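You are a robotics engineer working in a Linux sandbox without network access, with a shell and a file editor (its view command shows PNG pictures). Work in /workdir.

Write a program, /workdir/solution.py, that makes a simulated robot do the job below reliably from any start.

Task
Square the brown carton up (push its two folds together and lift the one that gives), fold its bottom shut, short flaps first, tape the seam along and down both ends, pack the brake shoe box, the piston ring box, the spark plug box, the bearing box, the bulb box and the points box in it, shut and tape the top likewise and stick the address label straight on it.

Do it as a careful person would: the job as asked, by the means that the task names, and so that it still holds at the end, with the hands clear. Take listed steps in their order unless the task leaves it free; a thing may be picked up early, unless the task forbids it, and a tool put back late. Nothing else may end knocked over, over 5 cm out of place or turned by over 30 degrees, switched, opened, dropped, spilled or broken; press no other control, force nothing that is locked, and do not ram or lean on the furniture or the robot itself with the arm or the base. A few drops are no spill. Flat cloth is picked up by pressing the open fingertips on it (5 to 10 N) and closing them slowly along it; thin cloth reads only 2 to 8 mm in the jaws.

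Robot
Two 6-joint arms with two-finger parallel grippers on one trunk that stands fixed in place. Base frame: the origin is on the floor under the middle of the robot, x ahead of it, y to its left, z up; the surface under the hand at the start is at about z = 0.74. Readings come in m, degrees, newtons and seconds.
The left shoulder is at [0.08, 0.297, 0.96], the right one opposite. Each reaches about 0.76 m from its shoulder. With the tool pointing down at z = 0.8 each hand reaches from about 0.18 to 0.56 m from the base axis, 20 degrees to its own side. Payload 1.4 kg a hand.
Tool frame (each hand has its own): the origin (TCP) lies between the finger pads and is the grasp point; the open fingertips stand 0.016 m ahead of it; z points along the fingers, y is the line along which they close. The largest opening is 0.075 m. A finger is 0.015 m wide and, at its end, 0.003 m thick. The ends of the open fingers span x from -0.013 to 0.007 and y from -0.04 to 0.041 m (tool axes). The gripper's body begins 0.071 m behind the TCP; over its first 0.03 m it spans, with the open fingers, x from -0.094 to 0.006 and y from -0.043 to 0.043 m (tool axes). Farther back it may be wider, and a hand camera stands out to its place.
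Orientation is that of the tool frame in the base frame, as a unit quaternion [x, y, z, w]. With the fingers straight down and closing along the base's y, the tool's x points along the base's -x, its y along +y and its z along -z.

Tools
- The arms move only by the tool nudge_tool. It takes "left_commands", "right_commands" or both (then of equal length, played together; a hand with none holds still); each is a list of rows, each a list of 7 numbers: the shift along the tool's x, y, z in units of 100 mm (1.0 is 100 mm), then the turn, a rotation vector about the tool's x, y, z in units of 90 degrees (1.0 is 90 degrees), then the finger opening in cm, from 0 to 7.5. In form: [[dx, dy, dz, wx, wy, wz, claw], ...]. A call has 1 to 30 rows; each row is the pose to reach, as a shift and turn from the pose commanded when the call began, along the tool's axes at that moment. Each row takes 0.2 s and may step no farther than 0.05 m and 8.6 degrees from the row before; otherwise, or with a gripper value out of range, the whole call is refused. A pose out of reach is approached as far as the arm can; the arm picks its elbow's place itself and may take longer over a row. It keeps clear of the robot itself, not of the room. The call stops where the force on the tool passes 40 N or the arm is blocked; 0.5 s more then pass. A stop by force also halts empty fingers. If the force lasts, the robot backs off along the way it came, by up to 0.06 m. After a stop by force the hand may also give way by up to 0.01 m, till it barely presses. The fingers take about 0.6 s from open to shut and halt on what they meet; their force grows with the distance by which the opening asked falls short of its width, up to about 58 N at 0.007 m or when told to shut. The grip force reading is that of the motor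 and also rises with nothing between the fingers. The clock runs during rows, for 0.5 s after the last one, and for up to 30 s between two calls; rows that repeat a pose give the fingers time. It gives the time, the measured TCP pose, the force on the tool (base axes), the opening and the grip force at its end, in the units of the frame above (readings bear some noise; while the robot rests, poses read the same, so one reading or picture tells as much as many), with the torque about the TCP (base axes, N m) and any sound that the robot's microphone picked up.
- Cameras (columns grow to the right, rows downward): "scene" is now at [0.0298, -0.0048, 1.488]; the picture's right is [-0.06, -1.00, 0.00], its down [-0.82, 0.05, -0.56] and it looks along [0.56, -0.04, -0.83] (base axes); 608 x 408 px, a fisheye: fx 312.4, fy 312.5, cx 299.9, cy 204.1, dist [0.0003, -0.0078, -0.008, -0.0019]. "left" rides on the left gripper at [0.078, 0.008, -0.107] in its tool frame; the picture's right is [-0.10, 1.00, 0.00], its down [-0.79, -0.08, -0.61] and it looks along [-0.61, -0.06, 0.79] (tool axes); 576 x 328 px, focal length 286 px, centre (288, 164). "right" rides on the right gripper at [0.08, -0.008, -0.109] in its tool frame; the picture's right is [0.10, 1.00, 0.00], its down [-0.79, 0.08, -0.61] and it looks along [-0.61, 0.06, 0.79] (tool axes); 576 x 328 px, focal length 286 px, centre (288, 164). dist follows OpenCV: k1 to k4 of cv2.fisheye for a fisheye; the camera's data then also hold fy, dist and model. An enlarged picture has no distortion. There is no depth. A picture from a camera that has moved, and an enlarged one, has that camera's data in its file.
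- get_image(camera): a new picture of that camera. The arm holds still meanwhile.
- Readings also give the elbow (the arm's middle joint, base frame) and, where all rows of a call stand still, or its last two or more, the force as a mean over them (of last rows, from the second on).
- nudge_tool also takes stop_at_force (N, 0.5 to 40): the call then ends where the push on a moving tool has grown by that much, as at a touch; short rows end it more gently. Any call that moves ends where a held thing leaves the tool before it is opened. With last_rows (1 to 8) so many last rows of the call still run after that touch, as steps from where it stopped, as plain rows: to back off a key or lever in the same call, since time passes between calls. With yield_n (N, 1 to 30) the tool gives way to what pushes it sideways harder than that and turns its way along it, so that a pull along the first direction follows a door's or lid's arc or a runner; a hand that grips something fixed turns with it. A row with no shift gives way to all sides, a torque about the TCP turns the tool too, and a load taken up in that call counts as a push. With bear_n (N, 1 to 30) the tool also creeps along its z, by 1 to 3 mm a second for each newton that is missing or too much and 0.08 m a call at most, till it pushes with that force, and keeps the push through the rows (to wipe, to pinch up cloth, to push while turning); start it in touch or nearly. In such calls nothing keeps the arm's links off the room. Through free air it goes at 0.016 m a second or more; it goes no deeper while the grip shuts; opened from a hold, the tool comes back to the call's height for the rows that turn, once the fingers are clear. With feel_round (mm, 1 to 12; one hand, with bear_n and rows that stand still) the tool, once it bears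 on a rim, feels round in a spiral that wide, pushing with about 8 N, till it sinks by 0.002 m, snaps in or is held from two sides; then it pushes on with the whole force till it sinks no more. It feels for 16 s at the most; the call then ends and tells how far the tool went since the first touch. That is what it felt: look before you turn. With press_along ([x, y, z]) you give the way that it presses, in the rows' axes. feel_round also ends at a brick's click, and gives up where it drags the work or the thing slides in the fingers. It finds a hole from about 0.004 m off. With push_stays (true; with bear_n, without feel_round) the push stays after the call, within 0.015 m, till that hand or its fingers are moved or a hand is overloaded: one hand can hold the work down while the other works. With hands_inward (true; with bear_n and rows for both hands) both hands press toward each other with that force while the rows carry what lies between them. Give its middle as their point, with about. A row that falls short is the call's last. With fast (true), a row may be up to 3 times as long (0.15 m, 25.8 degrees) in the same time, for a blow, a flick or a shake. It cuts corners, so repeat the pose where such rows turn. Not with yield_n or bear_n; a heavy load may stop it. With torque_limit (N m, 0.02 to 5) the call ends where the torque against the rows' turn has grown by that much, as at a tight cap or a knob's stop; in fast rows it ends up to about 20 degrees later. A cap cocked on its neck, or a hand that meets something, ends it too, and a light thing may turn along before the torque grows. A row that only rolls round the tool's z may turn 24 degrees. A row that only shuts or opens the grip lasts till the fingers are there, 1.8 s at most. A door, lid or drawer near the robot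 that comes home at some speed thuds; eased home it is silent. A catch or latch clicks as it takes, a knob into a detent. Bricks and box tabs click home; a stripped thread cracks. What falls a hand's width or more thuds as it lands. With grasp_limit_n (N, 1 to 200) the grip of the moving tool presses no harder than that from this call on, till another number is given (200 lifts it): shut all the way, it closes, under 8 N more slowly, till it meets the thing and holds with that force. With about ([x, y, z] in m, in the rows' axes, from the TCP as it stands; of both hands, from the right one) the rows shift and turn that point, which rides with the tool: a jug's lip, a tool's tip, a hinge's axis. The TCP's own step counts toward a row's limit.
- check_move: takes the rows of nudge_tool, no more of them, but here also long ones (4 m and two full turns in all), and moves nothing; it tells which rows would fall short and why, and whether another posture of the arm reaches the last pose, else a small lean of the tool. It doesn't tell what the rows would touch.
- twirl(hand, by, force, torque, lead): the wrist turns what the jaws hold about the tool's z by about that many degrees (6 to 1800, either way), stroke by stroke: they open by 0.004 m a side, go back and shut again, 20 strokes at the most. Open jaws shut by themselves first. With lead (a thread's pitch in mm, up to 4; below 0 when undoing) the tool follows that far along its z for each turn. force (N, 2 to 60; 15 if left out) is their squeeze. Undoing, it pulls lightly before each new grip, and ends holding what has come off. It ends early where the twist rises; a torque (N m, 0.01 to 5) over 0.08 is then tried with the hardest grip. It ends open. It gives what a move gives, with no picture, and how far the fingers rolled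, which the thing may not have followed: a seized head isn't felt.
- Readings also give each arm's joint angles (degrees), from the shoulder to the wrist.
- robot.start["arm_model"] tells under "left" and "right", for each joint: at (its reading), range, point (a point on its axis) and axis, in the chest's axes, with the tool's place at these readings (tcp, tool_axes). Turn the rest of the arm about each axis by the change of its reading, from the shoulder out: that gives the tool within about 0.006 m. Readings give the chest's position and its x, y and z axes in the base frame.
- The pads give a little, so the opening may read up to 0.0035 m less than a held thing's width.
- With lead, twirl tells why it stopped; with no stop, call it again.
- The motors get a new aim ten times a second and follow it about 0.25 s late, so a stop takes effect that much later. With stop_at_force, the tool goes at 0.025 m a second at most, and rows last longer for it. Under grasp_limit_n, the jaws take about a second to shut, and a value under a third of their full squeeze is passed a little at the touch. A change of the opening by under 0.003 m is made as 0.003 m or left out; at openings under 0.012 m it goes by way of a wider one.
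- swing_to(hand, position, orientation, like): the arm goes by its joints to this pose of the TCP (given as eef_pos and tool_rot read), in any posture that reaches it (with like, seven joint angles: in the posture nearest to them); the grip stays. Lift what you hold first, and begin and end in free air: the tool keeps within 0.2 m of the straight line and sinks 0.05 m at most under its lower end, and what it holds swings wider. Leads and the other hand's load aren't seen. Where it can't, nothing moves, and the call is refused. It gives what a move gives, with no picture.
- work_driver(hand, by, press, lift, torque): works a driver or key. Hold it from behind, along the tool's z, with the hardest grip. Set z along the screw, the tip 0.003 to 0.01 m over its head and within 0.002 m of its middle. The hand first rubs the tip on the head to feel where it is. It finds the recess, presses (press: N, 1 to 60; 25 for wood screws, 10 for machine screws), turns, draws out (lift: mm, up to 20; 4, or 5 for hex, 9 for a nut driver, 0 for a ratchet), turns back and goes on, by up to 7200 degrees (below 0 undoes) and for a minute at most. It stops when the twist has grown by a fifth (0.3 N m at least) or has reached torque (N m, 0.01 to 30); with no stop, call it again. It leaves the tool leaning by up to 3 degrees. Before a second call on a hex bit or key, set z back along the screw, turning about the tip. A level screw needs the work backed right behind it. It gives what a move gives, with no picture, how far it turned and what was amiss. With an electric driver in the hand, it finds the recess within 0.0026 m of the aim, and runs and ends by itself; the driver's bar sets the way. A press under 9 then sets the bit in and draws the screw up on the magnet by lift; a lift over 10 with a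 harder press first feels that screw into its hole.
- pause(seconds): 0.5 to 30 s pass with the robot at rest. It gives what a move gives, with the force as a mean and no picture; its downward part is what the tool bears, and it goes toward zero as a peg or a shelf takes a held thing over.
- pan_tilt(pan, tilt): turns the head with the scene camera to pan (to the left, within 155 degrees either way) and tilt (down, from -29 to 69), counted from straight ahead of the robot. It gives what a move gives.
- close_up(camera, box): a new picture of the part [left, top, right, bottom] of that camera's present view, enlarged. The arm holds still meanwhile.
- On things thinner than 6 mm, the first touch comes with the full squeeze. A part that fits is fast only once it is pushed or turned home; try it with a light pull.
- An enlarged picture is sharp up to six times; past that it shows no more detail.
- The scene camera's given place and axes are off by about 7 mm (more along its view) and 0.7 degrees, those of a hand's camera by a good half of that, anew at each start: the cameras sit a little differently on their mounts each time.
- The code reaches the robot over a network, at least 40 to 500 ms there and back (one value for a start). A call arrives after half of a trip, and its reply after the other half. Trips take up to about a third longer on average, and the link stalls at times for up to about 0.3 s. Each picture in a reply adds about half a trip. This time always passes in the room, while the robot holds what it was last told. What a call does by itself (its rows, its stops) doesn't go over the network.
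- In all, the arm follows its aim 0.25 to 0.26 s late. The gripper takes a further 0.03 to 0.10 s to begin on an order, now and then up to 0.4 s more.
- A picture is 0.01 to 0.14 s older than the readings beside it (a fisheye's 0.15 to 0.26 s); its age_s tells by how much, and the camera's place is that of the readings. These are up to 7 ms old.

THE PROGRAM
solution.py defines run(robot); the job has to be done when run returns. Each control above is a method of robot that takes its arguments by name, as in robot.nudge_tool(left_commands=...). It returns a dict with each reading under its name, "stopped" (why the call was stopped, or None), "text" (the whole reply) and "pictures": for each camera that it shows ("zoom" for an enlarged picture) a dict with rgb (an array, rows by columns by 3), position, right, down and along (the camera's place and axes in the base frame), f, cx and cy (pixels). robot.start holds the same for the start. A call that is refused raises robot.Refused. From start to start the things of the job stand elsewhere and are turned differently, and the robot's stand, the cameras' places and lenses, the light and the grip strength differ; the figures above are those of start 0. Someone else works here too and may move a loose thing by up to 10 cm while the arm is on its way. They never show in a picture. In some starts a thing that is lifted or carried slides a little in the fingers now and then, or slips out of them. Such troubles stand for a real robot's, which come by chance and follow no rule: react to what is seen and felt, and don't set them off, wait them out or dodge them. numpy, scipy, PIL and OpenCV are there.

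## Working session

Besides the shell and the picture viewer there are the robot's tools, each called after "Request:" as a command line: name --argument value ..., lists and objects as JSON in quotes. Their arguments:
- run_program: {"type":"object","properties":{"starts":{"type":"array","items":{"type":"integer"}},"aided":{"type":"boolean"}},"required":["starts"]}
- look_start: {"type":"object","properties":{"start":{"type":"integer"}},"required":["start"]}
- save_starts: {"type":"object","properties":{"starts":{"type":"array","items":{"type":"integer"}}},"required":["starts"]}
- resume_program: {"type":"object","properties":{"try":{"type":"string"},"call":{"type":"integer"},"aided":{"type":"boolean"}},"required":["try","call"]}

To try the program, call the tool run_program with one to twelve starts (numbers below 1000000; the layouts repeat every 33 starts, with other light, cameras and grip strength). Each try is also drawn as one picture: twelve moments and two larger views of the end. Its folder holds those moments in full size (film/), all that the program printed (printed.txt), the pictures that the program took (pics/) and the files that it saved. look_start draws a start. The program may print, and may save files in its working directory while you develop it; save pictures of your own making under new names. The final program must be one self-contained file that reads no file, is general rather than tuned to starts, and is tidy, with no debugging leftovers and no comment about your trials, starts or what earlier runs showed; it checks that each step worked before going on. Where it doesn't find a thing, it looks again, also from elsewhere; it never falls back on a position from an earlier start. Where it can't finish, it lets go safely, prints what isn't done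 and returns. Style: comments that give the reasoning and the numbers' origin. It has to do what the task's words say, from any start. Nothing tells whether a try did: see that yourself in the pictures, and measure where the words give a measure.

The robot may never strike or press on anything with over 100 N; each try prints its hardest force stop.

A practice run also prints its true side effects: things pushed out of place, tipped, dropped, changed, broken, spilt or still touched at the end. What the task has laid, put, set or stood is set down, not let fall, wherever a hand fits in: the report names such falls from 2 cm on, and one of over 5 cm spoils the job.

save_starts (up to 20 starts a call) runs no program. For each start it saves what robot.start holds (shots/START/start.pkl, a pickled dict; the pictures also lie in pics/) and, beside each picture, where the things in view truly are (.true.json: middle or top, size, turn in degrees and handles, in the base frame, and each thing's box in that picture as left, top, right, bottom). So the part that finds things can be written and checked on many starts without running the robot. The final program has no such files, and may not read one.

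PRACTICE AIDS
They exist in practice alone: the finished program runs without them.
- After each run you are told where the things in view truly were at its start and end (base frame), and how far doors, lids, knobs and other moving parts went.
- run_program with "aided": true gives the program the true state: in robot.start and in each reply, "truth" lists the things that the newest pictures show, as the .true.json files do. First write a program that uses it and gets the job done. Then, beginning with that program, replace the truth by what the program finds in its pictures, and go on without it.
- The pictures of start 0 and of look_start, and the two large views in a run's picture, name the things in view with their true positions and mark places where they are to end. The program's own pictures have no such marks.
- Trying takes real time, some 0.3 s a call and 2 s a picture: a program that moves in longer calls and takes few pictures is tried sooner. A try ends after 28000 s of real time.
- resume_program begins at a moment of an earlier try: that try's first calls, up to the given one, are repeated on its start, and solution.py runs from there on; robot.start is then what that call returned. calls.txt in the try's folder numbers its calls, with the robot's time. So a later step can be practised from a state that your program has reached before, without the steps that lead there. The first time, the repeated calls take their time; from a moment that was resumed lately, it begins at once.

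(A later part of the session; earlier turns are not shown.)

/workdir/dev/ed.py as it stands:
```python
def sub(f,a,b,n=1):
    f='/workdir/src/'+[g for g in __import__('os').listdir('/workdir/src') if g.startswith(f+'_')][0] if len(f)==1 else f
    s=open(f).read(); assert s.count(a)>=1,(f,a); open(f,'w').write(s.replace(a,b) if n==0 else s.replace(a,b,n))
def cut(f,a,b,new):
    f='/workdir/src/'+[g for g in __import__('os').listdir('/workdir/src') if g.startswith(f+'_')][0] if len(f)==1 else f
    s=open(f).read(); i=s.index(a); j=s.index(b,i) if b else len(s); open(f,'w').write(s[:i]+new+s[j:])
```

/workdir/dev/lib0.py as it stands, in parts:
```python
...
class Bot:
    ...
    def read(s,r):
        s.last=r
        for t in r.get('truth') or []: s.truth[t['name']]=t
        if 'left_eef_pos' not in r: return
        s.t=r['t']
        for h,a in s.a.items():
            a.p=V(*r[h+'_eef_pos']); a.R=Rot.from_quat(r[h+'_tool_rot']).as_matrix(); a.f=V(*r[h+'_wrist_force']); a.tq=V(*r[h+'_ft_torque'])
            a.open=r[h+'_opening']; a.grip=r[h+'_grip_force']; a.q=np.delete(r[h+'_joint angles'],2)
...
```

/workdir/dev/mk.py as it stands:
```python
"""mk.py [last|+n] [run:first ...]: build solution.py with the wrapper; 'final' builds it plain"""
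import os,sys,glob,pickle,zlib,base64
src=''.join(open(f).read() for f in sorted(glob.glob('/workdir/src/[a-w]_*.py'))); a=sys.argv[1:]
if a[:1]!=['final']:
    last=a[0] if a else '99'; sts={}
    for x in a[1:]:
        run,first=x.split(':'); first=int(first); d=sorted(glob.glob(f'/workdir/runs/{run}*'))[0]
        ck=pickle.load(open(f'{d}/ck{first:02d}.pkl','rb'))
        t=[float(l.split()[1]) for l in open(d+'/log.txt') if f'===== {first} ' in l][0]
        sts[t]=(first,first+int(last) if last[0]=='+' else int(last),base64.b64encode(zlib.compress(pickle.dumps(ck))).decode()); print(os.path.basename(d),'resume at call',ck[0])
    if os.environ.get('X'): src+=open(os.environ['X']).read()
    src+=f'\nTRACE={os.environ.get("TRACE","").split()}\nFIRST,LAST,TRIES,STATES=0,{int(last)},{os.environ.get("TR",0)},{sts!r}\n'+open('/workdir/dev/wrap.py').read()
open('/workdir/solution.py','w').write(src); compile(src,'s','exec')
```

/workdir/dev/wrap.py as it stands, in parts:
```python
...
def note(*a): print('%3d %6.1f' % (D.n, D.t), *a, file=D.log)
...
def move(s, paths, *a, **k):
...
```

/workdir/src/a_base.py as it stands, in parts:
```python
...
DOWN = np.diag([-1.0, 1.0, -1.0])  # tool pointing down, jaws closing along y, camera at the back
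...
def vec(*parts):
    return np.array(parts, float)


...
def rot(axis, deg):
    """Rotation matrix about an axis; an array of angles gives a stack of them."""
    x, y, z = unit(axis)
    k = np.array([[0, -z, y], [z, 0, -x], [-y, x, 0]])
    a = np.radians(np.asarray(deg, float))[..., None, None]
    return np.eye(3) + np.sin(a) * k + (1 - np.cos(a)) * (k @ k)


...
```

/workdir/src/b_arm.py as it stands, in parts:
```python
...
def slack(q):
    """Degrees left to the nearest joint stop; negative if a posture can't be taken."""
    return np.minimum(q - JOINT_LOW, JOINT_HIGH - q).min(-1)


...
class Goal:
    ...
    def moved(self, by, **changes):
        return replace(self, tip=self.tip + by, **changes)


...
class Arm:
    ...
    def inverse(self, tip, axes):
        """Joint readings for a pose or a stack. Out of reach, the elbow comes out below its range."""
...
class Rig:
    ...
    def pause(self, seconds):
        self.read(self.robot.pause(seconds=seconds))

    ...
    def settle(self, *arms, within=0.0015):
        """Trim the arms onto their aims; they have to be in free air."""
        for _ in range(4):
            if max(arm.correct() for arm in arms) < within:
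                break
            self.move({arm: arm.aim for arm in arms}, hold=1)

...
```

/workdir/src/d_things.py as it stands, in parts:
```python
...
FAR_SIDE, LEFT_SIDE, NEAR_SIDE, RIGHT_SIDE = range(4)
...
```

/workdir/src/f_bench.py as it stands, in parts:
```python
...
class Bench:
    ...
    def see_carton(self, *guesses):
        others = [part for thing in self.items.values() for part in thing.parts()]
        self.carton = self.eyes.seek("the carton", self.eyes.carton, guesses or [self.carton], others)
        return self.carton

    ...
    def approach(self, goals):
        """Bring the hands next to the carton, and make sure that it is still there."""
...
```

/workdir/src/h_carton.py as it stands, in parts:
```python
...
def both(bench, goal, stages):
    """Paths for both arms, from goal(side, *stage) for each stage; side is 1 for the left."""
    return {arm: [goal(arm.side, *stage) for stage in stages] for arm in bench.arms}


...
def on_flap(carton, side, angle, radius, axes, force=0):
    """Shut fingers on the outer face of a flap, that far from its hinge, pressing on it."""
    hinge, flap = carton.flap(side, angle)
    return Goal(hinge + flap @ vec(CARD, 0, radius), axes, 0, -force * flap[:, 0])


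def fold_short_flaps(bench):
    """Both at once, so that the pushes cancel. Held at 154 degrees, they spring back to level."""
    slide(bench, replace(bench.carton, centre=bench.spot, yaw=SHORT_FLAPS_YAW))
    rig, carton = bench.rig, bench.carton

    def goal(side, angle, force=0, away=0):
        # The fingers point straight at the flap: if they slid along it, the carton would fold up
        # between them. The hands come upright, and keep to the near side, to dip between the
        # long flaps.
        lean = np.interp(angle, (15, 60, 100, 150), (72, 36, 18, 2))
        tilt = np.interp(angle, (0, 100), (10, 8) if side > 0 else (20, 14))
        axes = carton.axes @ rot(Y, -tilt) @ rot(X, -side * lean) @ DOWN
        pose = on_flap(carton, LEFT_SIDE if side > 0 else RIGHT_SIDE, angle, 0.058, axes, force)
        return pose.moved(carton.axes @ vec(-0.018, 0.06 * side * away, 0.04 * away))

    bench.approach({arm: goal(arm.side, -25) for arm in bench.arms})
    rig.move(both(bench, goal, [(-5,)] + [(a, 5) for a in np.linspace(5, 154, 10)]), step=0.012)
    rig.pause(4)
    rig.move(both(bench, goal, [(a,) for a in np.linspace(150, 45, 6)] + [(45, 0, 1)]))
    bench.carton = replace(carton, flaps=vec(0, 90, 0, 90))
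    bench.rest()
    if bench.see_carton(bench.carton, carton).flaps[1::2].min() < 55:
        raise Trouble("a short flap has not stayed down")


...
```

```bash
cd /workdir/runs; for f in $(ls -d 07[5-9]* 08* 09*); do [ -f $f/log.txt ] && awk -v n=$f '/===== 4 /{s=1;c=0} /===== [5-9] /{s=0} s&&/ carton Carton/{last=$0} s&&/F5 .*F5 /&&/ 0\.[89][0-9]* *\] *e/{ if ($0 ~ /lbf/) {a=last; sub(/.*Carton/,"",a); b=$0; gsub(/\[ *[-0-9. ]*\] e/,"e",b); sub(/^ *[0-9]+ +[0-9.]+/,"",b); print n, a, "=>", b} }' $f/log.txt; done | sed 's/  */ /g; s/ o0.0//g; s/ F5//g' | cut -c1-260
```

```text
082_start1 [ 0.407 0.031 9.5 2.062 -1.25 0. 0. 0. ] T[0.409 0.029 0.866] y10 t90 rw=92 => l e[-7 9 2] r2 r e[ 0 -5 6] r1 | T[0.409 0.03 0.866] y9 t90 lbf=158 rbf=151 rw=91
084_start56 [ 0.398 0.026 12. -6. 0. 0. 1.25 0. ] T[0.398 0.036 0.866] y13 t90 rw=84 => l e[-3 11 5] r2 r e[-2 -6 6] r1 | T[0.398 0.033 0.866] y15 t90 lbf=156 rbf=153 rw=88
086_start35 [ 0.242 0.007 1.25 -4.312 57.5 68.75 57.5 7.5 ] T[0.205 0.014 0.791] y0 t56 rw=87 => l e[-5 -9 36] r7 r e[ 4 1 38] r6 | T[0.435 0.034 0.88 ] y13 t97 lbf=7 rbf=6 rw=81
086_start35 [ 0.451 0.033 9.25 -0.188 -1.25 38.75 16.25 -1.25 ] T[0.453 0.033 0.866] y9 t90 btf=5 rw=86 => l e[-7 7 1] r2 r e[ 2 -4 8] r1 | T[0.453 0.038 0.866] y10 t90 btf=5 lbf=157 rbf=154 rw=84
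086_start38 [ 0.408 0.028 12.75 -3. -5. -2.5 0. -1.25 ] T[0.407 0.031 0.866] y13 t90 rw=87 => l e[-7 8 3] r2 r e[ 1 -6 7] r1 | T[0.405 0.028 0.866] y13 t90 lbf=159 rbf=151 rw=87
086_start40 [ 0.448 0.03 11.25 4.688 -5. 0. 1.25 -1.25 ] T[0.449 0.024 0.866] y12 t90 rw=96 => l e[-10 7 2] r2 r e[ 5 -5 8] r1 | T[0.447 0.03 0.866] y12 t90 lbf=159 rbf=153 rw=89
086_start45 [ 0.411 0.032 10.25 -0.562 -3.75 -1.25 -1.25 -1.25 ] T[0.411 0.032 0.866] y10 t90 rw=89 => l e[-9 9 3] r2 r e[ 2 -1 7] r1 | T[0.41 0.035 0.866] y10 t90 lbf=157 rbf=151 rw=85
093_start35 [ 0.45 0.032 7.25 -2.062 0. 0. 0. 0. ] T[0.45 0.035 0.866] y7 t90 rw=87 => l e[-5 8 2] r2 r e[ 0 -5 9] r1 | T[0.449 0.035 0.866] y7 t90 lbf=159 rbf=152 rw=85
093_start37 [ 0.452 0.035 12. -3.375 -6.25 -3.75 0. -3.75 ] T[0.451 0.044 0.866] y11 t90 rw=87 => l e[20 -3 67] r9 r e[ 2 -55 27] r8 | T[0.498 0.088 0.862] y31 t90 fbf=-52 lbf=59 rw=64
093_start37 [ 0.451 0.03 8.75 -0.188 -23.75 6.25 -15. -2.5 ] T[0.462 0.037 0.866] y8 t90 btf=8 fbf=-26 ftf=-7 lbf=33 rw=89 => l e[ 2 14 0] r3 r e[18 -7 40] r6 | T[0.487 0.091 0.864] y22 t89 btf=8 fbf=-28 ftf=-16 lbf=136 rbf=7 rw=87
093_start37 [ 0.458 0.031 13.25 2.438 -60. 7.5 -1.25 -5. ] T[0.472 0.033 0.866] y12 t90 btf=8 fbf=-28 ftf=-8 lbf=74 rw=92 => l e[1 3 8] r2 r e[ 15 -12 21] r4 | T[0.465 0.108 0.866] y8 t90 btf=8 fbf=-28 ftf=-9 lbf=78 rw=83
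093_start38 [ 0.414 0.036 7. -1.125 -1.25 0. 0. -1.25 ] T[0.412 0.034 0.866] y7 t90 rw=89 => l e[-2 7 6] r1 r e[ 0 -6 7] r1 | T[0.411 0.034 0.866] y7 t90 lbf=157 rbf=150 rw=88
093_start40 [ 0.451 0.032 10.75 -2.438 -3.75 0. 0. -2.5 ] T[0.449 0.034 0.866] y11 t90 rw=87 => l e[-8 10 3] r2 r e[ 3 -4 8] r1 | T[0.447 0.036 0.866] y11 t90 lbf=159 rbf=153 rw=86
093_start43 [ 0.41 0.031 9.75 -3.188 1.25 0. 0. 0. ] T[0.408 0.037 0.866] y10 t90 rw=87 => l e[13 -8 72] r9 r e[38 -9 37] r10 | T[0.448 0.076 0.864] y29 t90 bbf=-5 fbf=-34 lbf=59 rbf=18 rtf=-3 rw=66
093_start43 [ 0.413 0.029 9.75 5.625 -10. 6.25 35. 7.5 ] T[0.422 0.027 0.866] y10 t90 fbf=-17 lbf=35 rbf=7 rw=95 => l e[ 5 -5 15] r3 r e[11 9 44] r5 | T[0.432 0.099 0.864] y18 t90 fbf=-18 ftf=-16 lbf=78 rbf=11 rw=85
093_start45 [ 0.409 0.028 10. -3. -3.75 -1.25 1.25 -1.25 ] T[0.408 0.031 0.866] y10 t90 rw=86 => l e[-6 9 1] r2 r e[-1 -2 6] r0 | T[0.41 0.033 0.866] y11 t90 lbf=156 rbf=154 rw=85
```

```bash
cd /workdir/dev; cat > x1.py <<'E'

def fold_short_flaps(bench):
    rig, carton = bench.rig, bench.see_carton()
    def goal(side, angle, force=0, away=0):
        lean = np.interp(angle, (15, 60, 100, 150), (72, 36, 18, 2))
        tilt = np.interp(angle, (0, 100), (10, 8) if side > 0 else (20, 14))
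        axes = carton.axes @ rot(Y, -tilt) @ rot(X, -side * lean) @ DOWN
        pose = on_flap(carton, LEFT_SIDE if side > 0 else RIGHT_SIDE, angle, 0.058, axes, force)
        return pose.moved(carton.axes @ vec(-0.018, 0.06 * side * away, 0.04 * away))
    bench.approach({arm: goal(arm.side, -25) for arm in bench.arms})
    rig.move(both(bench, goal, [(-5,)] + [(a, 5) for a in np.linspace(5, 75, 15)]), step=0.012)
E
X=x1.py TR=1 TRACE="fold_short_flaps" python mk.py +1 093_start43:4
```

```text
093_start43 resume at call 205
```

Request:
resume_program --try "093_start43" --call 205 --aided true

```text
start 43: the program ran to its end; ended at 437 s after 39 calls; force stops 0; side effects: pk carton left bottom is still touched; pk carton back bottom is still touched; pk carton front bottom is still touched; picture: runs/094_start43/film.png
truly, at the start (base frame, m): brown carton middle [0.464, 0.086, 0.742], turned -99.0 degrees; brake shoe box middle [0.387, 0.326, 0.758], turned -57.0 degrees; brown carton inside top [0.42, 0.093, 0.818], turned -99.0 degrees; piston ring box middle [0.558, 0.271, 0.749], turned 4.0 degrees; spark plug box middle [0.695, 0.276, 0.753], turned -90.0 degrees; bearing box middle [0.673, 0.413, 0.751], turned 94.0 degrees; bulb box middle [0.442, 0.528, 0.759], turned 35.0 degrees; points box middle [0.514, 0.413, 0.752], turned -67.0 degrees; address label middle [0.692, -0.375, 0.815], turned -90.0 degrees; brown carton back bottom flap middle [0.354, -0.048, 0.751], turned to 0.0 degrees (shut 90.0, open 0.0); brown carton left bottom flap middle [0.386, 0.134, 0.748], turned to 0.0 degrees (shut 90.0, open 0.0); brown carton back wall middle [0.442, -0.062, 0.751], turned to 178.0 degrees (shut 90.0, open 0.0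); brown carton left wall middle [0.47, 0.121, 0.748], turned to 2.0 degrees (shut 90.0, open 0.0); brown carton front bottom flap middle [0.377, 0.1, 0.742], turned to 0.0 degrees (shut 90.0, open 0.0); brown carton back top flap middle [0.529, -0.075, 0.751], turned to 0.0 degrees (shut 90.0, open 0.0); brown carton left top flap middle [0.554, 0.108, 0.748], turned to 0.0 degrees (shut 90.0, open 0.0)
truly, at the end (base frame, m): brown carton middle [0.405, -0.014, 0.866], turned -21.0 degrees; brake shoe box middle [0.397, 0.403, 0.758], turned 31.0 degrees; brown carton inside top [0.433, 0.057, 0.911], turned -21.0 degrees; piston ring box middle [0.369, 0.46, 0.749], turned -148.0 degrees; spark plug box middle [0.695, 0.276, 0.753], turned -90.0 degrees; bearing box middle [0.673, 0.413, 0.751], turned 94.0 degrees; bulb box middle [0.442, 0.528, 0.759], turned 35.0 degrees; points box middle [0.506, 0.433, 0.752], turned 18.0 degrees; address label middle [0.692, -0.375, 0.815], turned -90.0 degrees; brown carton left bottom flap middle [0.365, 0.069, 0.951], turned to 5.8 degrees (shut 90.0, open 0.0); brown carton front bottom flap middle [0.405, -0.015, 0.955], turned to -1.0 degrees (shut 90.0, open 0.0); brown carton left wall middle [0.363, 0.073, 0.866], turned to 56.8 degrees (shut 90.0, open 0.0); brown carton front top flap middle [0.405, -0.015, 0.778], turned to -0.5 degrees (shut 90.0, open 0.0); brown carton back bottom flap middle [0.528, 0.075, 0.955], turned to 1.5 degrees (shut 90.0, open 0.0); brown carton left top flap middle [0.363, 0.073, 0.782], turned to -0.0 degrees (shut 90.0, open 0.0); brown carton back wall middle [0.528, 0.076, 0.866], turned to 123.2 degrees (shut 90.0, open 0.0)
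truly, parts that move: brown carton back bottom flap turns from 90 (shut) to 0 (open) degrees: 0 at the start, -3 to 1.7 on the way, 1.5 at the end; brown carton left bottom flap turns from 90 (shut) to 0 (open) degrees: 0 at the start, 0 to 19.5 on the way, 5.8 at the end; brown carton back wall turns from 90 (shut) to 0 (open) degrees: 178 at the start, 45 to 178 on the way, 123.2 at the end; brown carton left wall turns from 90 (shut) to 0 (open) degrees: 2 at the start, 2 to 135 on the way, 56.8 at the end; brown carton front bottom flap turns from 90 (shut) to 0 (open) degrees: 0 at the start, -3.6 to 0.3 on the way, -1 at the end; brown carton back top flap turns from 90 (shut) to 0 (open) degrees: 0 at the start, 0 to 0.1 on the way, 0.1 at the end; brown carton left top flap turns from 90 (shut) to 0 (open) degrees: 0 at the start, 0 to 0 on the way, -0 at the end; brown carton front top flap turns from 90 (shut) to 0 (open) degrees: 0 at the start, -0.5 to 0.9 on the way, -0.5 at the end
calls 244 t 436.7 real 352
```

```bash
cd /workdir; cat > dev/tr <<'E'
#!/bin/bash
# tr RUN [FROM [TO]]: traced log, one line per move
d=$(ls -d /workdir/runs/$1*|head -1); awk -v a=${2:-0} -v b=${3:-99999} '$1>=a && $1<=b' $d/log.txt | grep -v " TRUE " | sed 's/(the readings are from.*//; s/| T.*//; s/ o0\.[0-9]//g; s/  */ /g; s/\[ /[/g; s/ \]/]/g; s/\([lr]\) \[[-0-9. ]*\] e/\1/g; s/0\./\./g' | awk '{ if ($3 ~ /^(T\[|ROLLER|f$)/) {$1="";$2=""; printf "%s", $0} else printf "\n%s", $0 }' | sed 's/  */ /g' | cut -c1-${W:-230}
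E
chmod +x dev/tr; dev/tr 094
```

```text
207 405.6 ===== 4 folding the short bottom flaps real 312
207 405.6 > fold_short_flaps
208 405.6 carton Carton [.41 .031 9.75 -2.812 1.25 . -1.25 .] T[.408 .037 .866] y10 t90 rw=87
210 412.4 l[0 1 0] r1 r[1 -1 1] r1 T[.408 .037 .866] y10 t90 rw=87 f [.1, 1.7, .5] [.4, -1.2, 1.8] le=[.389, .144, .866] ri=[.43, -.076, .866]
212 412.4 carton Carton [.41 .031 9.75 -2.625 1.25 . -1.25 .] T[.408 .037 .866] y10 t90 rw=87
213 414.6 l[0 0 -2] r1 r[1 1 -6] r1 T[.408 .037 .866] y10 t90 rw=87 f [2.4, 2.3, -.1] [4.9, -1.7, -.5] le=[.389, .144, .866] ri=[.43, -.076, .866]
215 416.3 l[0 -2 1] r1 F5 r[-1 2 -7] r1 F5 T[.407 .038 .866] y12 t90 lbf=10 rbf=8 rw=86 f [1.7, 4.0, -1.0] [6.6, -5.4, .6] le=[.385, .143, .866] ri=[.431, -.076, .866]
217 417.8 l[-1 -2 0] r1 F5 r[-1 0 -6] r1 F5 T[.407 .039 .866] y12 t90 lbf=14 rbf=11 rw=86 f [.8, 4.3, -.8] [2.4, -5.2, .7] le=[.385, .143, .866] ri=[.432, -.075, .866]
219 419.2 l[-1 0 -1] r1 F5 r[0 0 -6] r1 F5 T[.416 .054 .866] y19 t90 lbf=20 rbf=12 rw=78 f [2.3, 5.8, 1.2] [3.2, -5.7, .5] le=[.384, .145, .866] ri=[.456, -.067, .866]
221 42.6 l[-7 -4 -8] r2 F5 r[-5 5 -9] r1 F5 T[.394 .077 .866] y43 t90 fbf=-4 lbf=10 rw=55 f [-.6, 1.0, -2.5] [5.2, -3.2, .7] le=[.338, .119, .866] ri=[.488, -.046, .866]
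223 422.0 l[-6 -3 -10] r1 F5 r[-5 5 -11] r1 F5 T[.386 .08 .866] y47 t90 fbf=-4 lbf=8 rw=50 f [.3, 1.6, -1.9] [4.2, -2.1, .2] le=[.328, .111, .866] ri=[.491, -.042, .866]
225 423.6 l[-7 -5 -9] r1 F5 r[-8 7 -13] r2 F5 T[.415 .039 .867] y63 t90 lbf=6 rw=66 f [-2.7, -.1, -1.0] [4.4, -1.0, -.2] le=[.342, .072, .867] ri=[.539, -.033, .867]
227 425.0 l[-7 -4 -11] r2 F5 r[-9 6 -14] r2 F5 T[.416 .04 .868] y63 t90 lbf=6 rw=66 f [-.4, 1.3, -.5] [1.8, -.3, -.6] le=[.342, .072, .867] ri=[.539, -.032, .867]
229 426.4 l[-7 -3 -12] r2 F5 r[-11 4 -19] r3 F5 T[.416 .04 .868] y63 t90 lbf=6 rw=66 f [-2.8, .8, -1.3] [-3.7, -1.3, -2.3] le=[.342, .072, .867] ri=[.539, -.032, .867]
231 427.8 l[-8 -2 -10] r2 F5 r[-11 3 -20] r3 F5 T[.418 .043 .866] y64 t90 lbf=6 rw=65 f [-4.9, .9, -1.6] [-.4, -1.1, -.8] le=[.344, .073, .866] ri=[.543, -.027, .866]
233 429.2 l[-10 -1 -11] r2 F5 r[-12 2 -20] r3 F5 T[.423 .045 .866] y64 t90 lbf=6 rw=65 f [-3.6, 1.1, -.9] [.8, -1.5, -.5] le=[.348, .074, .866]
235 43.6 l[-10 -1 -12] r2 F5 r[-11 1 -19] r2 F5 T[.43 .047 .866] y64 t90 lbf=6 rw=65 f [-4.0, 1.5, -1.0] [1.3, -1.1, -.4] le=[.355, .076, .866]
237 432.1 l[-9 0 -11] r2 F5 r[-9 -1 -17] r2 F5 T[.431 .05 .866] y66 t90 lbf=6 rw=65 f [-5.6, 2.6, -.9] [-.6, -1.3, -.7] le=[.358, .075, .866]
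239 433.6 l[-8 1 -8] r1 F5 r[-9 -3 -14] r2 F5 T[.433 .05 .866] y66 t90 lbf=6 rw=65 f [-3.6, 2.2, .6] [-2.6, -2.9, .6] le=[.36, .074, .866]
241 435.1 l[-8 2 -6] r1 F5 r[-7 -5 -11] r1 F5 T[.433 .052 .866] y67 t90 lbf=6 rw=65 f [-4.1, 2.5, 2.9] [-5.7, -4.3, .2] le=[.361, .073, .866]
243 436.7 l[-6 3 -2] r1 F5 r[-4 -5 -7] r1 F5 T[.432 .057 .866] y69 t90 lbf=6 rw=65 f [-3.8, 1.8, 2.0] [-1.2, -2.0, 3.7] le=[.363, .073, .866]
244 436.7 END real 352
```

```bash
cd /workdir/dev; cat > x1.py <<'E'

def fold_short_flaps(bench):
    rig, carton = bench.rig, bench.see_carton()
    def goal(side, angle, force=0, away=0):
        lean = np.interp(angle, (0, 60, 100, 150), (45, 20, 18, 2))
        tilt = np.interp(angle, (0, 100), (10, 8) if side > 0 else (20, 14))
        axes = carton.axes @ rot(Y, -tilt) @ rot(X, -side * lean) @ DOWN
        jaws = np.interp(angle, (70, 100), (0.03, 0))
        pose = on_flap(carton, LEFT_SIDE if side > 0 else RIGHT_SIDE, angle, 0.058, axes, force)
        return pose.moved(carton.axes @ vec(-0.018, 0.06 * side * away, 0.04 * away) - side * jaws / 2 * axes[:, 1], jaws=jaws)
    note([[slack(arm.inverse(goal(arm.side, a).tip, goal(arm.side, a).axes)).round() for a in (-25, 0, 30, 60, 90, 120, 150)] for arm in bench.arms])
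    bench.approach({arm: goal(arm.side, -15).moved(0.03 * Z) for arm in bench.arms})
    rig.move(both(bench, goal, [(-15,), (-5,)] + [(a, 5) for a in np.linspace(5, 105, 21)]), step=0.012)
E
X=x1.py TR=1 TRACE="fold_short_flaps" python mk.py +1 093_start43:4; grep -n "^DOWN\|^def tilted" -A4 ../src/a_base.py | head -20
```

```text
093_start43 resume at call 205
24:DOWN = np.diag([-1.0, 1.0, -1.0])  # tool pointing down, jaws closing along y, camera at the back
25-TABLE = 0.74
26-
27-
28-class Trouble(Exception):
--
92:def tilted(towards, tilt, roll):
93-    """Tool axes: tilted from straight down towards a bearing, then rolled about the fingers."""
94-    return rot(Z, towards) @ rot(Y, -tilt) @ DOWN @ rot(Z, roll)
95-
96-
```

Request:
resume_program --try "093_start43" --call 205 --aided true

```text
start 43: the program ran to its end; ended at 452 s after 57 calls; force stops 0; side effects: pk carton left bottom is still touched; pk carton right bottom is still touched; picture: runs/095_start43/film.png
truly, at the start (base frame, m): brown carton middle [0.464, 0.086, 0.742], turned -99.0 degrees; brake shoe box middle [0.387, 0.326, 0.758], turned -57.0 degrees; brown carton inside top [0.42, 0.093, 0.818], turned -99.0 degrees; piston ring box middle [0.558, 0.271, 0.749], turned 4.0 degrees; spark plug box middle [0.695, 0.276, 0.753], turned -90.0 degrees; bearing box middle [0.673, 0.413, 0.751], turned 94.0 degrees; bulb box middle [0.442, 0.528, 0.759], turned 35.0 degrees; points box middle [0.514, 0.413, 0.752], turned -67.0 degrees; address label middle [0.692, -0.375, 0.815], turned -90.0 degrees; brown carton back bottom flap middle [0.354, -0.048, 0.751], turned to 0.0 degrees (shut 90.0, open 0.0); brown carton left bottom flap middle [0.386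, 0.134, 0.748], turned to 0.0 degrees (shut 90.0, open 0.0); brown carton back wall middle [0.442, -0.062, 0.751], turned to 178.0 degrees (shut 90.0, open 0.0); brown carton left wall middle [0.47, 0.121, 0.748], turned to 2.0 degrees (shut 90.0, open 0.0); brown carton front bottom flap middle [0.377, 0.1, 0.742], turned to 0.0 degrees (shut 90.0, open 0.0); brown carton back top flap middle [0.529, -0.075, 0.751], turned to 0.0 degrees (shut 90.0, open 0.0); brown carton left top flap middle [0.554, 0.108, 0.748], turned to 0.0 degrees (shut 90.0, open 0.0)
truly, at the end (base frame, m): brown carton middle [0.333, 0.021, 0.866], turned -79.0 degrees; brake shoe box middle [0.397, 0.403, 0.758], turned 31.0 degrees; brown carton inside top [0.409, 0.035, 0.911], turned -79.0 degrees; piston ring box middle [0.369, 0.46, 0.749], turned -148.0 degrees; spark plug box middle [0.695, 0.276, 0.753], turned -90.0 degrees; bulb box middle [0.442, 0.528, 0.759], turned 35.0 degrees; points box middle [0.506, 0.433, 0.752], turned 18.0 degrees; brown carton left bottom flap middle [0.393, 0.106, 0.902], turned to 107.6 degrees (shut 90.0, open 0.0); brown carton right bottom flap middle [0.425, -0.042, 0.901], turned to 109.2 degrees (shut 90.0, open 0.0); brown carton right wall middle [0.431, -0.078, 0.866], turned to 87.4 degrees (shut 90.0, open 0.0); brown carton left wall middle [0.388, 0.142, 0.866], turned to 87.4 degrees (shut 90.0, open 0.0); brown carton front bottom flap middle [0.332, 0.021, 0.955], turned to -1.2 degrees (shut 90.0, open 0.0); brown carton back bottom flap middle [0.486, 0.044, 0.955], turned to -1.1 degrees (shut 90.0, open 0.0); brown carton back wall middle [0.485, 0.044, 0.866], turned to 92.6 degrees (shut 90.0, open 0.0); brown carton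 right top flap middle [0.43, -0.078, 0.782], turned to 0.2 degrees (shut 90.0, open 0.0); brown carton left top flap middle [0.388, 0.142, 0.782], turned to -0.0 degrees (shut 90.0, open 0.0)
truly, parts that move: brown carton back bottom flap turns from 90 (shut) to 0 (open) degrees: 0 at the start, -1.2 to 1.3 on the way, -1.1 at the end; brown carton left bottom flap turns from 90 (shut) to 0 (open) degrees: 0 at the start, 0 to 107.6 on the way, 107.6 at the end; brown carton back wall turns from 90 (shut) to 0 (open) degrees: 178 at the start, 92.6 to 178 on the way, 92.6 at the end; brown carton left wall turns from 90 (shut) to 0 (open) degrees: 2 at the start, 2 to 87.4 on the way, 87.4 at the end; brown carton front bottom flap turns from 90 (shut) to 0 (open) degrees: 0 at the start, -1.2 to 0.3 on the way, -1.2 at the end; brown carton back top flap turns from 90 (shut) to 0 (open) degrees: 0 at the start, 0 to 0 on the way, 0 at the end; brown carton left top flap turns from 90 (shut) to 0 (open) degrees: 0 at the start, 0 to 0 on the way, -0 at the end; brown carton right bottom flap turns from 90 (shut) to 0 (open) degrees: 0.3 at the start, 0.3 to 109.2 on the way, 109.2 at the end
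calls 262 t 451.2 real 56
```

```bash
cd /workdir; dev/tr 095 | sed 's/ T\[[^]]*\]//; s/ t90//; s/, .866//g'
```

```text
207 405.6 ===== 4 folding the short bottom flaps real 2
207 405.6 > fold_short_flaps
208 405.6 carton Carton [.41 .031 9.5 -2.625 1.25 . . .] y10 rw=87
208 405.6 [[np.float64(41.0), np.float64(44.0), np.float64(38.0), np.float64(32.0), np.float64(37.0), np.float64(37.0), np.float64(34.0)], [np.float64(41.0), np.float64(43.0), np.float64(44.0), np.float64(39.0), np.float64(42.0), 
210 411.5 l[-1 1 -1] r1 o3.1 r[-2 -1 -6] r1 o29.7 y10 rw=87 f [1.1, 1.5, .6] [2.6, -1.0, 1.9] le=[.389, .144] ri=[.43, -.076]
212 413.1 l[-1 1 -1] r1 o3.1 r[-3 0 -6] r1 o29.7 y10 rw=87 f [1.6, .8, 1.2] [-.9, -.8, -1.3] le=[.389, .144] ri=[.43, -.076]
214 414.7 l[-1 0 -1] r1 o3.1 r[-1 0 -1] r0 o29.7 y10 rw=87 f [.2, .1, -.2] [-2.6, -.2, -1.7] le=[.389, .144] ri=[.43, -.076]
216 414.7 carton Carton [.41 .031 9.75 -2.438 1.25 . . .] y10 rw=87
217 417.2 l[1 -1 4] r1 o3.1 r[0 2 12] r1 o29.7 y10 rw=87 f [-.5, -.2, 2.1] [1.6, -1.4, 3.7] le=[.389, .144] ri=[.43, -.076]
219 418.6 l[-3 -1 2] r0 o3.1 r[0 1 10] r1 o29.7 y10 rw=87 f [-1.2, -.1, -1.2] [1.1, -.1, 1.1] le=[.389, .144] ri=[.43, -.076]
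221 42.4 l[-6 -8 2] r2 F5 o3.1 r[-5 6 8] r2 F5 o3.1 y11 lbf=10 rbf=10 rw=87 f [-4.9, 3.1, -.7] [-2.5, -3.7, -.5] le=[.387, .14] ri=[.43, -.079]
223 421.8 l[-6 -6 2] r2 F5 o3.1 r[-4 6 8] r2 F5 o3.1 y11 lbf=14 rbf=14 rw=87 f [-4.3, 5.6, -.9] [-1.7, -4.7, .3] le=[.388, .14] ri=[.431, -.079]
225 423.3 l[-6 -4 2] r1 F5 o3.1 r[-3 4 7] r1 F5 o3.1 y11 lbf=16 rbf=17 rw=87 f [-4.2, 5.2, .3] [-4.9, -5.8, -1.4] le=[.388, .14] ri=[.431, -.079]
227 424.7 l[-6 -5 2] r1 F5 o3.1 r[-3 3 7] r1 F5 o3.1 y11 lbf=22 rbf=20 rw=87 f [-4.5, 5.4, -.4] [-3.0, -4.8, .6] le=[.388, .14] ri=[.431, -.079]
229 426.1 l[-6 -4 2] r1 F5 o3.1 r[-3 3 7] r1 F5 o3.1 y11 lbf=26 rbf=25 rw=87 f [-2.2, 4.7, .2] [-3.7, -5.1, .3] le=[.388, .14] ri=[.431, -.079]
231 427.5 l[-6 -4 1] r1 F5 o3.1 r[-3 3 6] r1 F5 o3.1 y11 lbf=32 rbf=30 rw=87 f [-4.4, 4.6, 1.0] [-2.4, -6.3, 1.4] le=[.388, .14] ri=[.431, -.079]
233 428.9 l[-6 -4 1] r1 F5 o3.1 r[-3 2 6] r1 F5 o3.1 y11 lbf=37 rbf=35 rw=87 f [-4.6, 4.7, .6] [-2.5, -4.8, 1.4] le=[.388, .14] ri=[.431, -.079]
235 43.3 l[-6 -5 0] r1 F5 o3.1 r[-2 2 6] r1 F5 o3.1 y11 lbf=43 rbf=39 rw=87 f [-2.4, 3.4, 2.1] [-1.9, -6.1, 1.7] le=[.388, .14] ri=[.431, -.079]
237 431.8 l[-6 -5 0] r1 F5 o3.1 r[-2 2 5] r1 F5 o3.1 y11 lbf=48 rbf=44 rw=87 f [-3.7, 4.6, 1.6] [-1.6, -5.3, 3.1] le=[.388, .14] ri=[.431, -.079]
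239 433.2 l[-7 -4 -1] r1 F5 o3.1 r[-2 2 5] r1 F5 o3.1 y11 lbf=52 rbf=50 rw=87 f [-4.7, 3.5, 1.8] [-4.4, -5.4, 1.6] le=[.388, .14] ri=[.431, -.079]
241 434.6 l[-7 -4 -1] r1 F5 o3.1 r[-2 1 5] r1 F5 o3.1 y11 lbf=57 rbf=54 rw=87 f [-2.6, 3.9, 3.2] [-5.2, -5.6, 1.6] le=[.388, .14] ri=[.431, -.079]
243 436.0 l[-7 -3 0] r1 F5 o3.1 r[-2 1 4] r1 F5 o29.7 y11 lbf=61 rbf=60 rw=87 f [-4.5, 3.0, 1.9] [-4.2, -5.9, 1.2] le=[.388, .14] ri=[.431, -.079]
245 437.4 l[-7 -2 0] r1 F5 o3.1 r[-2 0 5] r1 F5 o29.7 y11 lbf=65 rbf=63 rw=87 f [-3.0, 4.0, 2.4] [-.8, -3.1, 2.7] le=[.388, .14] ri=[.431, -.079]
247 438.8 l[-7 -1 1] r1 F5 o3.1 r[-2 0 6] r1 F5 o29.7 y11 lbf=69 rbf=68 rw=87 f [-3.4, 3.4, 4.3] [-2.2, -2.7, 3.2] le=[.388, .141] ri=[.431, -.079]
249 44.7 l[-7 -1 3] r1 F5 o24.8 r[-2 1 7] r0 F5 o24.8 y11 lbf=72 rbf=72 rw=87 f [-.1, 1.6, 5.2] [-1.2, -1.8, 4.0] le=[.388, .141] ri=[.432, -.079]
251 442.6 l[-6 -2 2] r1 F5 o19.9 r[-2 2 7] r0 F5 o19.6 y11 lbf=79 rbf=78 rw=87 f [-.6, -.1, 4.8] [-.1, -.7, 4.5] le=[.389, .141] ri=[.432, -.079]
253 444.6 l[-5 -3 0] r1 F5 o14.7 r[-2 3 5] r0 F5 o14.7 y11 lbf=86 rbf=85 rw=87 f [-.3, .2, 4.8] [.0, -.3, 4.0] le=[.389, .141] ri=[.432, -.079]
255 446.5 l[-5 -3 0] r1 F5 o9.1 r[-1 2 4] r0 F5 o9.1 y11 lbf=90 rbf=91 rw=87 f [1.2, -.9, 3.4] [.7, 1.4, 4.8] le=[.389, .141] ri=[.432, -.079]
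257 448.4 l[-5 -3 -2] r1 F5 o4.9 r[-1 3 5] r0 F5 o5.6 y11 lbf=98 rbf=95 rw=87 f [-.6, -1.6, 2.5] [1.2, 1.1, 4.3] le=[.388, .142] ri=[.431, -.078]
259 449.8 l[-5 -3 -2] r1 F5 r[-2 3 4] r1 F5 y11 lbf=101 rbf=101 rw=87 f [1.9, -2.5, 3.3] [1.1, 2.1, 4.3] le=[.388, .142] ri=[.431, -.078]
261 451.2 l[-6 -3 -4] r1 F5 r[-2 1 0] r1 F5 y11 lbf=108 rbf=109 rw=87 f [-.9, -1.0, 2.0] [-2.2, .2, 1.8] le=[.388, .142] ri=[.431, -.078]
262 451.2 END real 56
```

```bash
cd /workdir/dev; cat > s_.py <<'E'
exec(open('/workdir/dev/ed.py').read())
cut('h','''        # The fingers point straight at the flap''','''    rig.pause(4)
    rig.move(both(bench, goal, [(a,) for''','''        # If the fingers slid along the flaps, the carton would fold up between them. So the jaws
        # straddle the flap's edge at first, and the outer finger pushes with its rubber pad. Then
        # they shut, come upright and keep to the near side, to dip between the long flaps.
        jaws = np.interp(angle, (30, 70, 100), (0.04, 0.03, 0)) * opened
        lean = np.interp(angle, (0, 60, 100, 150), (45, 20, 18, 2))
        tilt = np.interp(angle, (0, 100), (10, 8) if side > 0 else (20, 14))
        axes = carton.axes @ rot(Y, -tilt) @ rot(X, -side * lean) @ DOWN
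        pose = on_flap(carton, LEFT_SIDE if side > 0 else RIGHT_SIDE, angle, 0.058, axes, force)
        return pose.moved(carton.axes @ vec(-0.018, 0.06 * side * away, 0.04 * away)
                          - side * jaws / 2 * axes[:, 1], jaws=jaws)

    bench.approach({arm: goal(arm.side, -25).moved(0.03 * Z) for arm in bench.arms})
    rig.move(both(bench, goal, [(-12,)]), step=0.012)
    rig.settle(*bench.arms, within=0.003)
    rig.move(both(bench, goal, [(-5,)] + [(a, 5) for a in np.linspace(5, 154, 10)]), step=0.008)
''')
sub('h','def goal(side, angle, force=0, away=0):\n        # If the','def goal(side, angle, force=0, opened=True, away=0):\n        # If the')
sub('h','[(a,) for a in np.linspace(150, 45, 6)] + [(45, 0, 1)]','[(a, 0, False) for a in np.linspace(150, 45, 6)] + [(45, 0, False, 1)]')
E
cat ed.py; python s_.py; sed -n '/^def fold_short/,/^def break/p' ../src/h_carton.py; cat tp.py; python tp.py 093_start35
```

```text
def sub(f,a,b,n=1):
    f='/workdir/src/'+[g for g in __import__('os').listdir('/workdir/src') if g.startswith(f+'_')][0] if len(f)==1 else f
    s=open(f).read(); assert s.count(a)>=1,(f,a); open(f,'w').write(s.replace(a,b) if n==0 else s.replace(a,b,n))
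def cut(f,a,b,new):
    f='/workdir/src/'+[g for g in __import__('os').listdir('/workdir/src') if g.startswith(f+'_')][0] if len(f)==1 else f
    s=open(f).read(); i=s.index(a); j=s.index(b,i) if b else len(s); open(f,'w').write(s[:i]+new+s[j:])
def fold_short_flaps(bench):
    """Both at once, so that the pushes cancel. Held at 154 degrees, they spring back to level."""
    slide(bench, replace(bench.carton, centre=bench.spot, yaw=SHORT_FLAPS_YAW))
    rig, carton = bench.rig, bench.carton

    def goal(side, angle, force=0, opened=True, away=0):
        # If the fingers slid along the flaps, the carton would fold up between them. So the jaws
        # straddle the flap's edge at first, and the outer finger pushes with its rubber pad. Then
        # they shut, come upright and keep to the near side, to dip between the long flaps.
        jaws = np.interp(angle, (30, 70, 100), (0.04, 0.03, 0)) * opened
        lean = np.interp(angle, (0, 60, 100, 150), (45, 20, 18, 2))
        tilt = np.interp(angle, (0, 100), (10, 8) if side > 0 else (20, 14))
        axes = carton.axes @ rot(Y, -tilt) @ rot(X, -side * lean) @ DOWN
        pose = on_flap(carton, LEFT_SIDE if side > 0 else RIGHT_SIDE, angle, 0.058, axes, force)
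        return pose.moved(carton.axes @ vec(-0.018, 0.06 * side * away, 0.04 * away)
                          - side * jaws / 2 * axes[:, 1], jaws=jaws)

    bench.approach({arm: goal(arm.side, -25).moved(0.03 * Z) for arm in bench.arms})
    rig.move(both(bench, goal, [(-12,)]), step=0.012)
    rig.settle(*bench.arms, within=0.003)
    rig.move(both(bench, goal, [(-5,)] + [(a, 5) for a in np.linspace(5, 154, 10)]), step=0.008)
    rig.pause(4)
    rig.move(both(bench, goal, [(a, 0, False) for a in np.linspace(150, 45, 6)] + [(45, 0, False, 1)]))
    bench.carton = replace(carton, flaps=vec(0, 90, 0, 90))
    bench.rest()
    if bench.see_carton(bench.carton, carton).flaps[1::2].min() < 55:
        raise Trouble("a short flap has not stayed down")


def break_long_flaps(bench):
"""tp.py RUN [k ...]: roller track (along, above, across in mm) in each lay_tape"""
import sys,re,glob,numpy as np
d=sorted(glob.glob('/workdir/runs/'+sys.argv[1]+'*'))[0]; ks=[int(x) for x in sys.argv[2:]]
k=-1;on=False;out=[]
for l in open(d+'/log.txt'):
    if '=====' in l: step=int(l.split()[3])
    if '> lay_tape' in l: k+=1;on=True;c=None;out.append([]);top=0.74+.101+(.076 if step==6 else .002);snd='';go=0
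    elif on and ('PRINT' in l or '=====' in l): on=False
    if not on: continue
    m=re.search(r'carton Carton \[([^\]]*)\]',l)
    if m and c is None:
        v=[float(x) for x in m[1].split()];c=np.array([v[0],v[1],top]);a=np.radians(v[2]);R=np.array([[np.cos(a),-np.sin(a),0],[np.sin(a),np.cos(a),0],[0,0,1]]); out[-1].append('n%s step%d y%.0f sk%.0f'%(l.split()[0],step,v[2],v[3]))
    if 'held gun' in l: out[-1].append('held'+re.sub(r'array|\'|[a-z(),.]| +(?= )','',l.split('held gun')[1].strip()))
    if 'heard' in l: snd=''.join(w[0].upper() for w in l.split('heard:')[1].replace(',',' ').split())
    m=re.search(r'ROLLER (\S+) m(\S+) .* f \[([^\]]*)\]',l)
    if m and go and out[-1][-1]!='L':
        f=np.array([float(x) for x in m[3].replace(',',' ').split()])@R
        out[-1][-1]+='(%s m%s f%.0f,%.0f)'%(m[1],m[2],f[1],f[2])
    m=re.search(r' ([lr]) \[([^\]]*)\] e\[([^\]]*)\] r(\d+)( F\d+)?',l)
    if m and c is not None:
        p=(np.array([float(x) for x in m[2].split()])-c)@R*1e3; e=np.array([float(x) for x in m[3].split()])@R
        if m[1]=='l': go=1; out[-1].append('L') if out[-1][-1]!='L' else 0
        elif go: out[-1].append('%.0f,%.0f%s%s'%(p[1],p[2],('x%.0f'%p[0]) if abs(p[0])>4 else '',snd)); snd=''
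for i,o in enumerate(out):
    if not ks or i in ks: print(i,' '.join(o))
0 n320 step6 y60 sk-2 heldT [ 4 -0 -11] [ 6 -5 -7] 0 1 L -151,-48 -143,-53 -133,-51 -127,-49 -145,-39 -132,-58 -125,-51R -125,-17 -125,-5 -125,-5 -125,-5 -124,-3 -120,2 -102,5 -103,4 -93,4SR -63,5R -30,6R -2,6 L 16,8R 31,9 45,10R 66,11R 78,12x-4 89,13 93,14 107,9 114,-6R 108,-3x4R 108,-16x8R 109,-32x5 109,-47R 114,-58 126,-67x-9 150,-55 172,-47 193,-38 214,-30S 232,-24 L 213,68x5
1 n399 step6 y60 sk-2 heldT [ 3 -0 -11] [ 8 -5 -7] 1 1 L -152,-47 -145,-51 -144,-49 -140,-49R -142,-15 -143,-9 -142,-7 -142,-7 -138,-1 -123,5x-5 -118,5SR -108,5R -74,6R -37,6R -2,7R L 16,8R 33,9R 47,10R 63,11R 78,12x-6 102,-15x-10R 102,-37x-7S 95,-30x6R 94,-46x11R 95,-59x8 96,-75x4 99,-73x-4 115,-61x-5 139,-51 158,-44 179,-37 200,-29S 220,-24 L 212,67x5
2 n480 step6 y62 sk-2 heldT [ 3 -0 -13] [ 6 -7 -9] 1 0 L -150,-46 -145,-51 -145,-50 -141,-48R -142,-14 -142,-9 -142,-9 -136,-2 -124,1 -119,2R -110,1 -72,2RR -38,3R -2,4R L 16,5R 32,6R 46,7R 61,9R 81,10x-4R 103,-17x-15 102,-38x-10 92,-31x7R 92,-45x12R 91,-61x6 92,-78 95,-74 114,-61x-4 135,-52 157,-44 178,-36 197,-30S 217,-24 L 213,68 -219,-112x-401 -218,-121x-402 -218,-123x-402 -219,-145x-400 -217,-146x-400 -218,-146x-399 -60,-104x-291
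3 n959 step12 y58 sk-0 heldT [ 3 -0 -13] [ 8 -4 -8] -0 1 L -154,-30 -141,-54 -130,-61 -126,-51R -126,-29 -127,-19 -127,-12 -125,-5 -119,0 -100,7 -101,4SR -94,4R -65,5R -32,5R -1,6R L 20,7R 34,8R 47,9 66,10x-5R 78,11R 88,13R 93,13 106,10 116,-3 115,-3x8 115,-7x5 111,-9R 110,-22R 110,-34 111,-48R 115,-57SR 131,-63x-5 151,-56x-7 173,-46 193,-37 216,-30S 236,-24 L 214,60
4 n1034 step12 y58 sk0 heldT [ 2 -0 -13] [ 7 -5 -9] -0 1 L -152,-29 -147,-54 -147,-57 -144,-51R -144,-17 -145,-13 -145,-9 -144,-7 -141,-4 -136,0 -121,4 -120,2SR -113,3R -76,3R -38,4R -1,5R L 19,6R 34,8R 46,9 66,10R 76,11x-5R 101,-14x-13 102,-37x-8 93,-32x5R 92,-48x10R 92,-58x8SR 93,-74x4R 97,-67 112,-60x-8 136,-52 158,-44 177,-36 198,-30S 218,-24 L 213,60x6
5 n1114 step12 y63 sk-1 heldT [ 11 -0 -13] [ 7 -4 -7] -1 -2 L -151,-29 -146,-58 -146,-55 -143,-53R -144,-15 -145,-11 -145,-11 -144,-8 -136,0 -135,3 -134,4 -133,4 -133,4 -139,-1x-6R -137,1 -75,7x5R -28,7R 3,8R L 20,9R 32,10 48,11R 64,12R 79,13x-4R 105,-17x-17 103,-40x-10 96,-36x7R 97,-48x12SR 96,-64x8R 97,-77x5 101,-67 116,-59x-7 140,-52 159,-43 180,-37S 201,-29 219,-24 L 215,59
```

```bash
cd /workdir/dev; for r in 082_start1 084_start56 093_start38 093_start45 093_start40; do echo $r; python tp.py $r | cut -c1-520 | head -3; done; ls ../runs | tail -32 | tr '\n' ' '; cat xt.py
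```

```text
082_start1
0 n350 step6 y70 sk0 heldT   [-16 6 -3]   [ 2 4 -9]   [10 3 -7] L -147,-59 -132,-55 -111,-54R -111,-23R -112,-11 -112,-7 -106,2 -104,4R -81,9 -72,8R -72,7 -72,7 -45,7R -6,7R L 17,6R 32,4R 43,3R 59,2 78,2R 91,1 96,1 101,2 104,1 107,2 121,-5 127,-14 127,-16x7 127,-20 122,-20R 121,-28R 121,-44 121,-57R 127,-63 144,-64x-5 166,-54 187,-45 205,-37 226,-30S 248,-24 L 215,68 -151,-121x-373 -151,-122x-374 -154,-141x-375 -153,-145x-376 -153,-145x-376 5,-98x-268
1 n721 step12 y70 sk1 heldT   [-15 4 -6]   [ 1 2 -10]   [ 9 3 -9] L -144,-59 -129,-57x-4 -113,-55R -114,-22R -114,-15 -115,-9 -104,4R -75,8 -65,6R -66,5 -67,5 -46,5RR -5,5R L 15,4R 29,3R 45,2R 62,1R 75,1 89,1R 96,2 99,1 103,1 116,-4 122,-9 124,-12 124,-16x10 124,-21x6 119,-22R 118,-28 118,-44R 118,-58R 123,-61 140,-63x-5 161,-53x-4 184,-44 204,-37 224,-30S 243,-23 L 215,60 -179,-39x-374 -177,-46x-376 -177,-49x-375 -177,-69x-375 -176,-69x-375 -177,-68x-374 -6,-28x-284
084_start56
0 n349 step6 y62 sk-3 heldT   [-12 6 -5]   [ 4 1 -8]   [ 9 0 -8] L -146,-56 -129,-54 -121,-53R -121,-24x-5R -123,-13 -118,-1 -118,0 -114,5 -88,7 -77,6R -77,5 -76,5 -40,5R -1,5R L 16,5R 32,4R 46,4R 64,4x-5R 75,4R 89,4R 95,5 99,5 102,5 119,-10 122,-13x8 121,-20 112,-20R 111,-24 111,-38R 112,-54R 117,-62 135,-65x-5 154,-55 176,-45 197,-37 218,-31S 240,-24 L 213,61 -113,-117x-489 -112,-121x-492 -112,-123x-491 -112,-146x-491 -112,-148x-490 -112,-152x-491 -38,-101x-316
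1 n674 step12 y67 sk2 heldT   [-18 2 -8]   [ 1 -1 -12]   [ 10 0 -11] L -148,-55 -131,-54 -115,-51R -116,-20R -117,-14 -116,-8 -109,2 -81,6 -72,4R -71,3 -71,3 -42,3R -3,3R L 15,1R 30,1R 46,0R 64,-1R 76,-1 90,-1R 96,0 98,0 105,0R 118,-11 121,-18x8 119,-21x5 115,-23R 114,-32R 114,-47 115,-60R 120,-65 136,-59x-5 159,-52 179,-44 199,-37 220,-29S 239,-24 L 214,60 -78,-44x-494 -77,-48x-496 -77,-72x-496 -79,-74x-495 -78,-78x-495 -20,-25x-318
093_start38
0 n289 step6 y66 sk-2 heldT [-3 0 2] [1 1 3] 2 1 L -150,-49 -143,-52 -134,-51 -123,-52 -141,-38 -131,-56 -121,-50 -142,-42 -135,-53 -120,-54
1 n338 step6 y66 sk-2
2 n355 step6 y66 sk-2 heldT [-1 -0 -0] [-2 1 2] 2 -1 L -150,-48 -141,-53 -134,-50 -123,-51 -138,-42 -133,-49 -122,-53 -141,-44 -132,-55 -120,-53
093_start45
0 n320 step6 y68 sk-2 heldT [11 0 7] [ 2 -0 5] 1 -0 L -147,-47 -143,-53 -136,-51 -122,-50 -143,-40 -132,-60x-4 -120,-52 -141,-37x5 -133,-58 -119,-51
1 n365 step6 y68 sk-3 heldT [12 0 4] [3 0 4] 1 0 L -147,-46 -142,-52 -135,-51 -121,-51 -141,-41 -132,-62 -120,-47 -141,-40x4 -130,-62 -119,-50
2 n422 step6 y63 sk-2 heldT [14 -0 5] [ 7 -0 4] 0 1 L -148,-31 -142,-62 -137,-52 -122,-50 -140,-44 -137,-50 -120,-54 -144,-44 -133,-60 -119,-50
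093_start40
0 n301 step6 y61 sk-2 heldT [-10 0 9] [-5 14 18] 4 2 L -151,-46 -143,-54 -135,-51 -114,-52 -139,-39 -133,-50 -114,-57 -139,-42 -132,-54 -113,-52
084_start38 084_start40 084_start43 084_start45 084_start50 084_start56 085_start38 086_start35 086_start37 086_start38 086_start40 086_start43 086_start45 087_start38 088_start38 089_start37 090_start35 090_start37 090_start38 090_start40 090_start43 090_start45 091_start43 092_start43 093_start35 093_start37 093_start38 093_start40 093_start43 093_start45 094_start43 095_start43 
def tape(bench):
    slide(bench, replace(bench.carton, centre=bench.spot, yaw=SEAM_YAW))
    gun = bench.see(GUN)
    if not bench.gun_home or gun_ease(bench, gun, True, bench.things(gun))[0] < 0.3:
        move_gun(bench, parking_place(bench))
    take_gun(bench, True, TAPING_TILT)
    for k in range(2):
        try: lay_tape(bench)
        except Trouble as t: print(t)
    raise SystemExit
```

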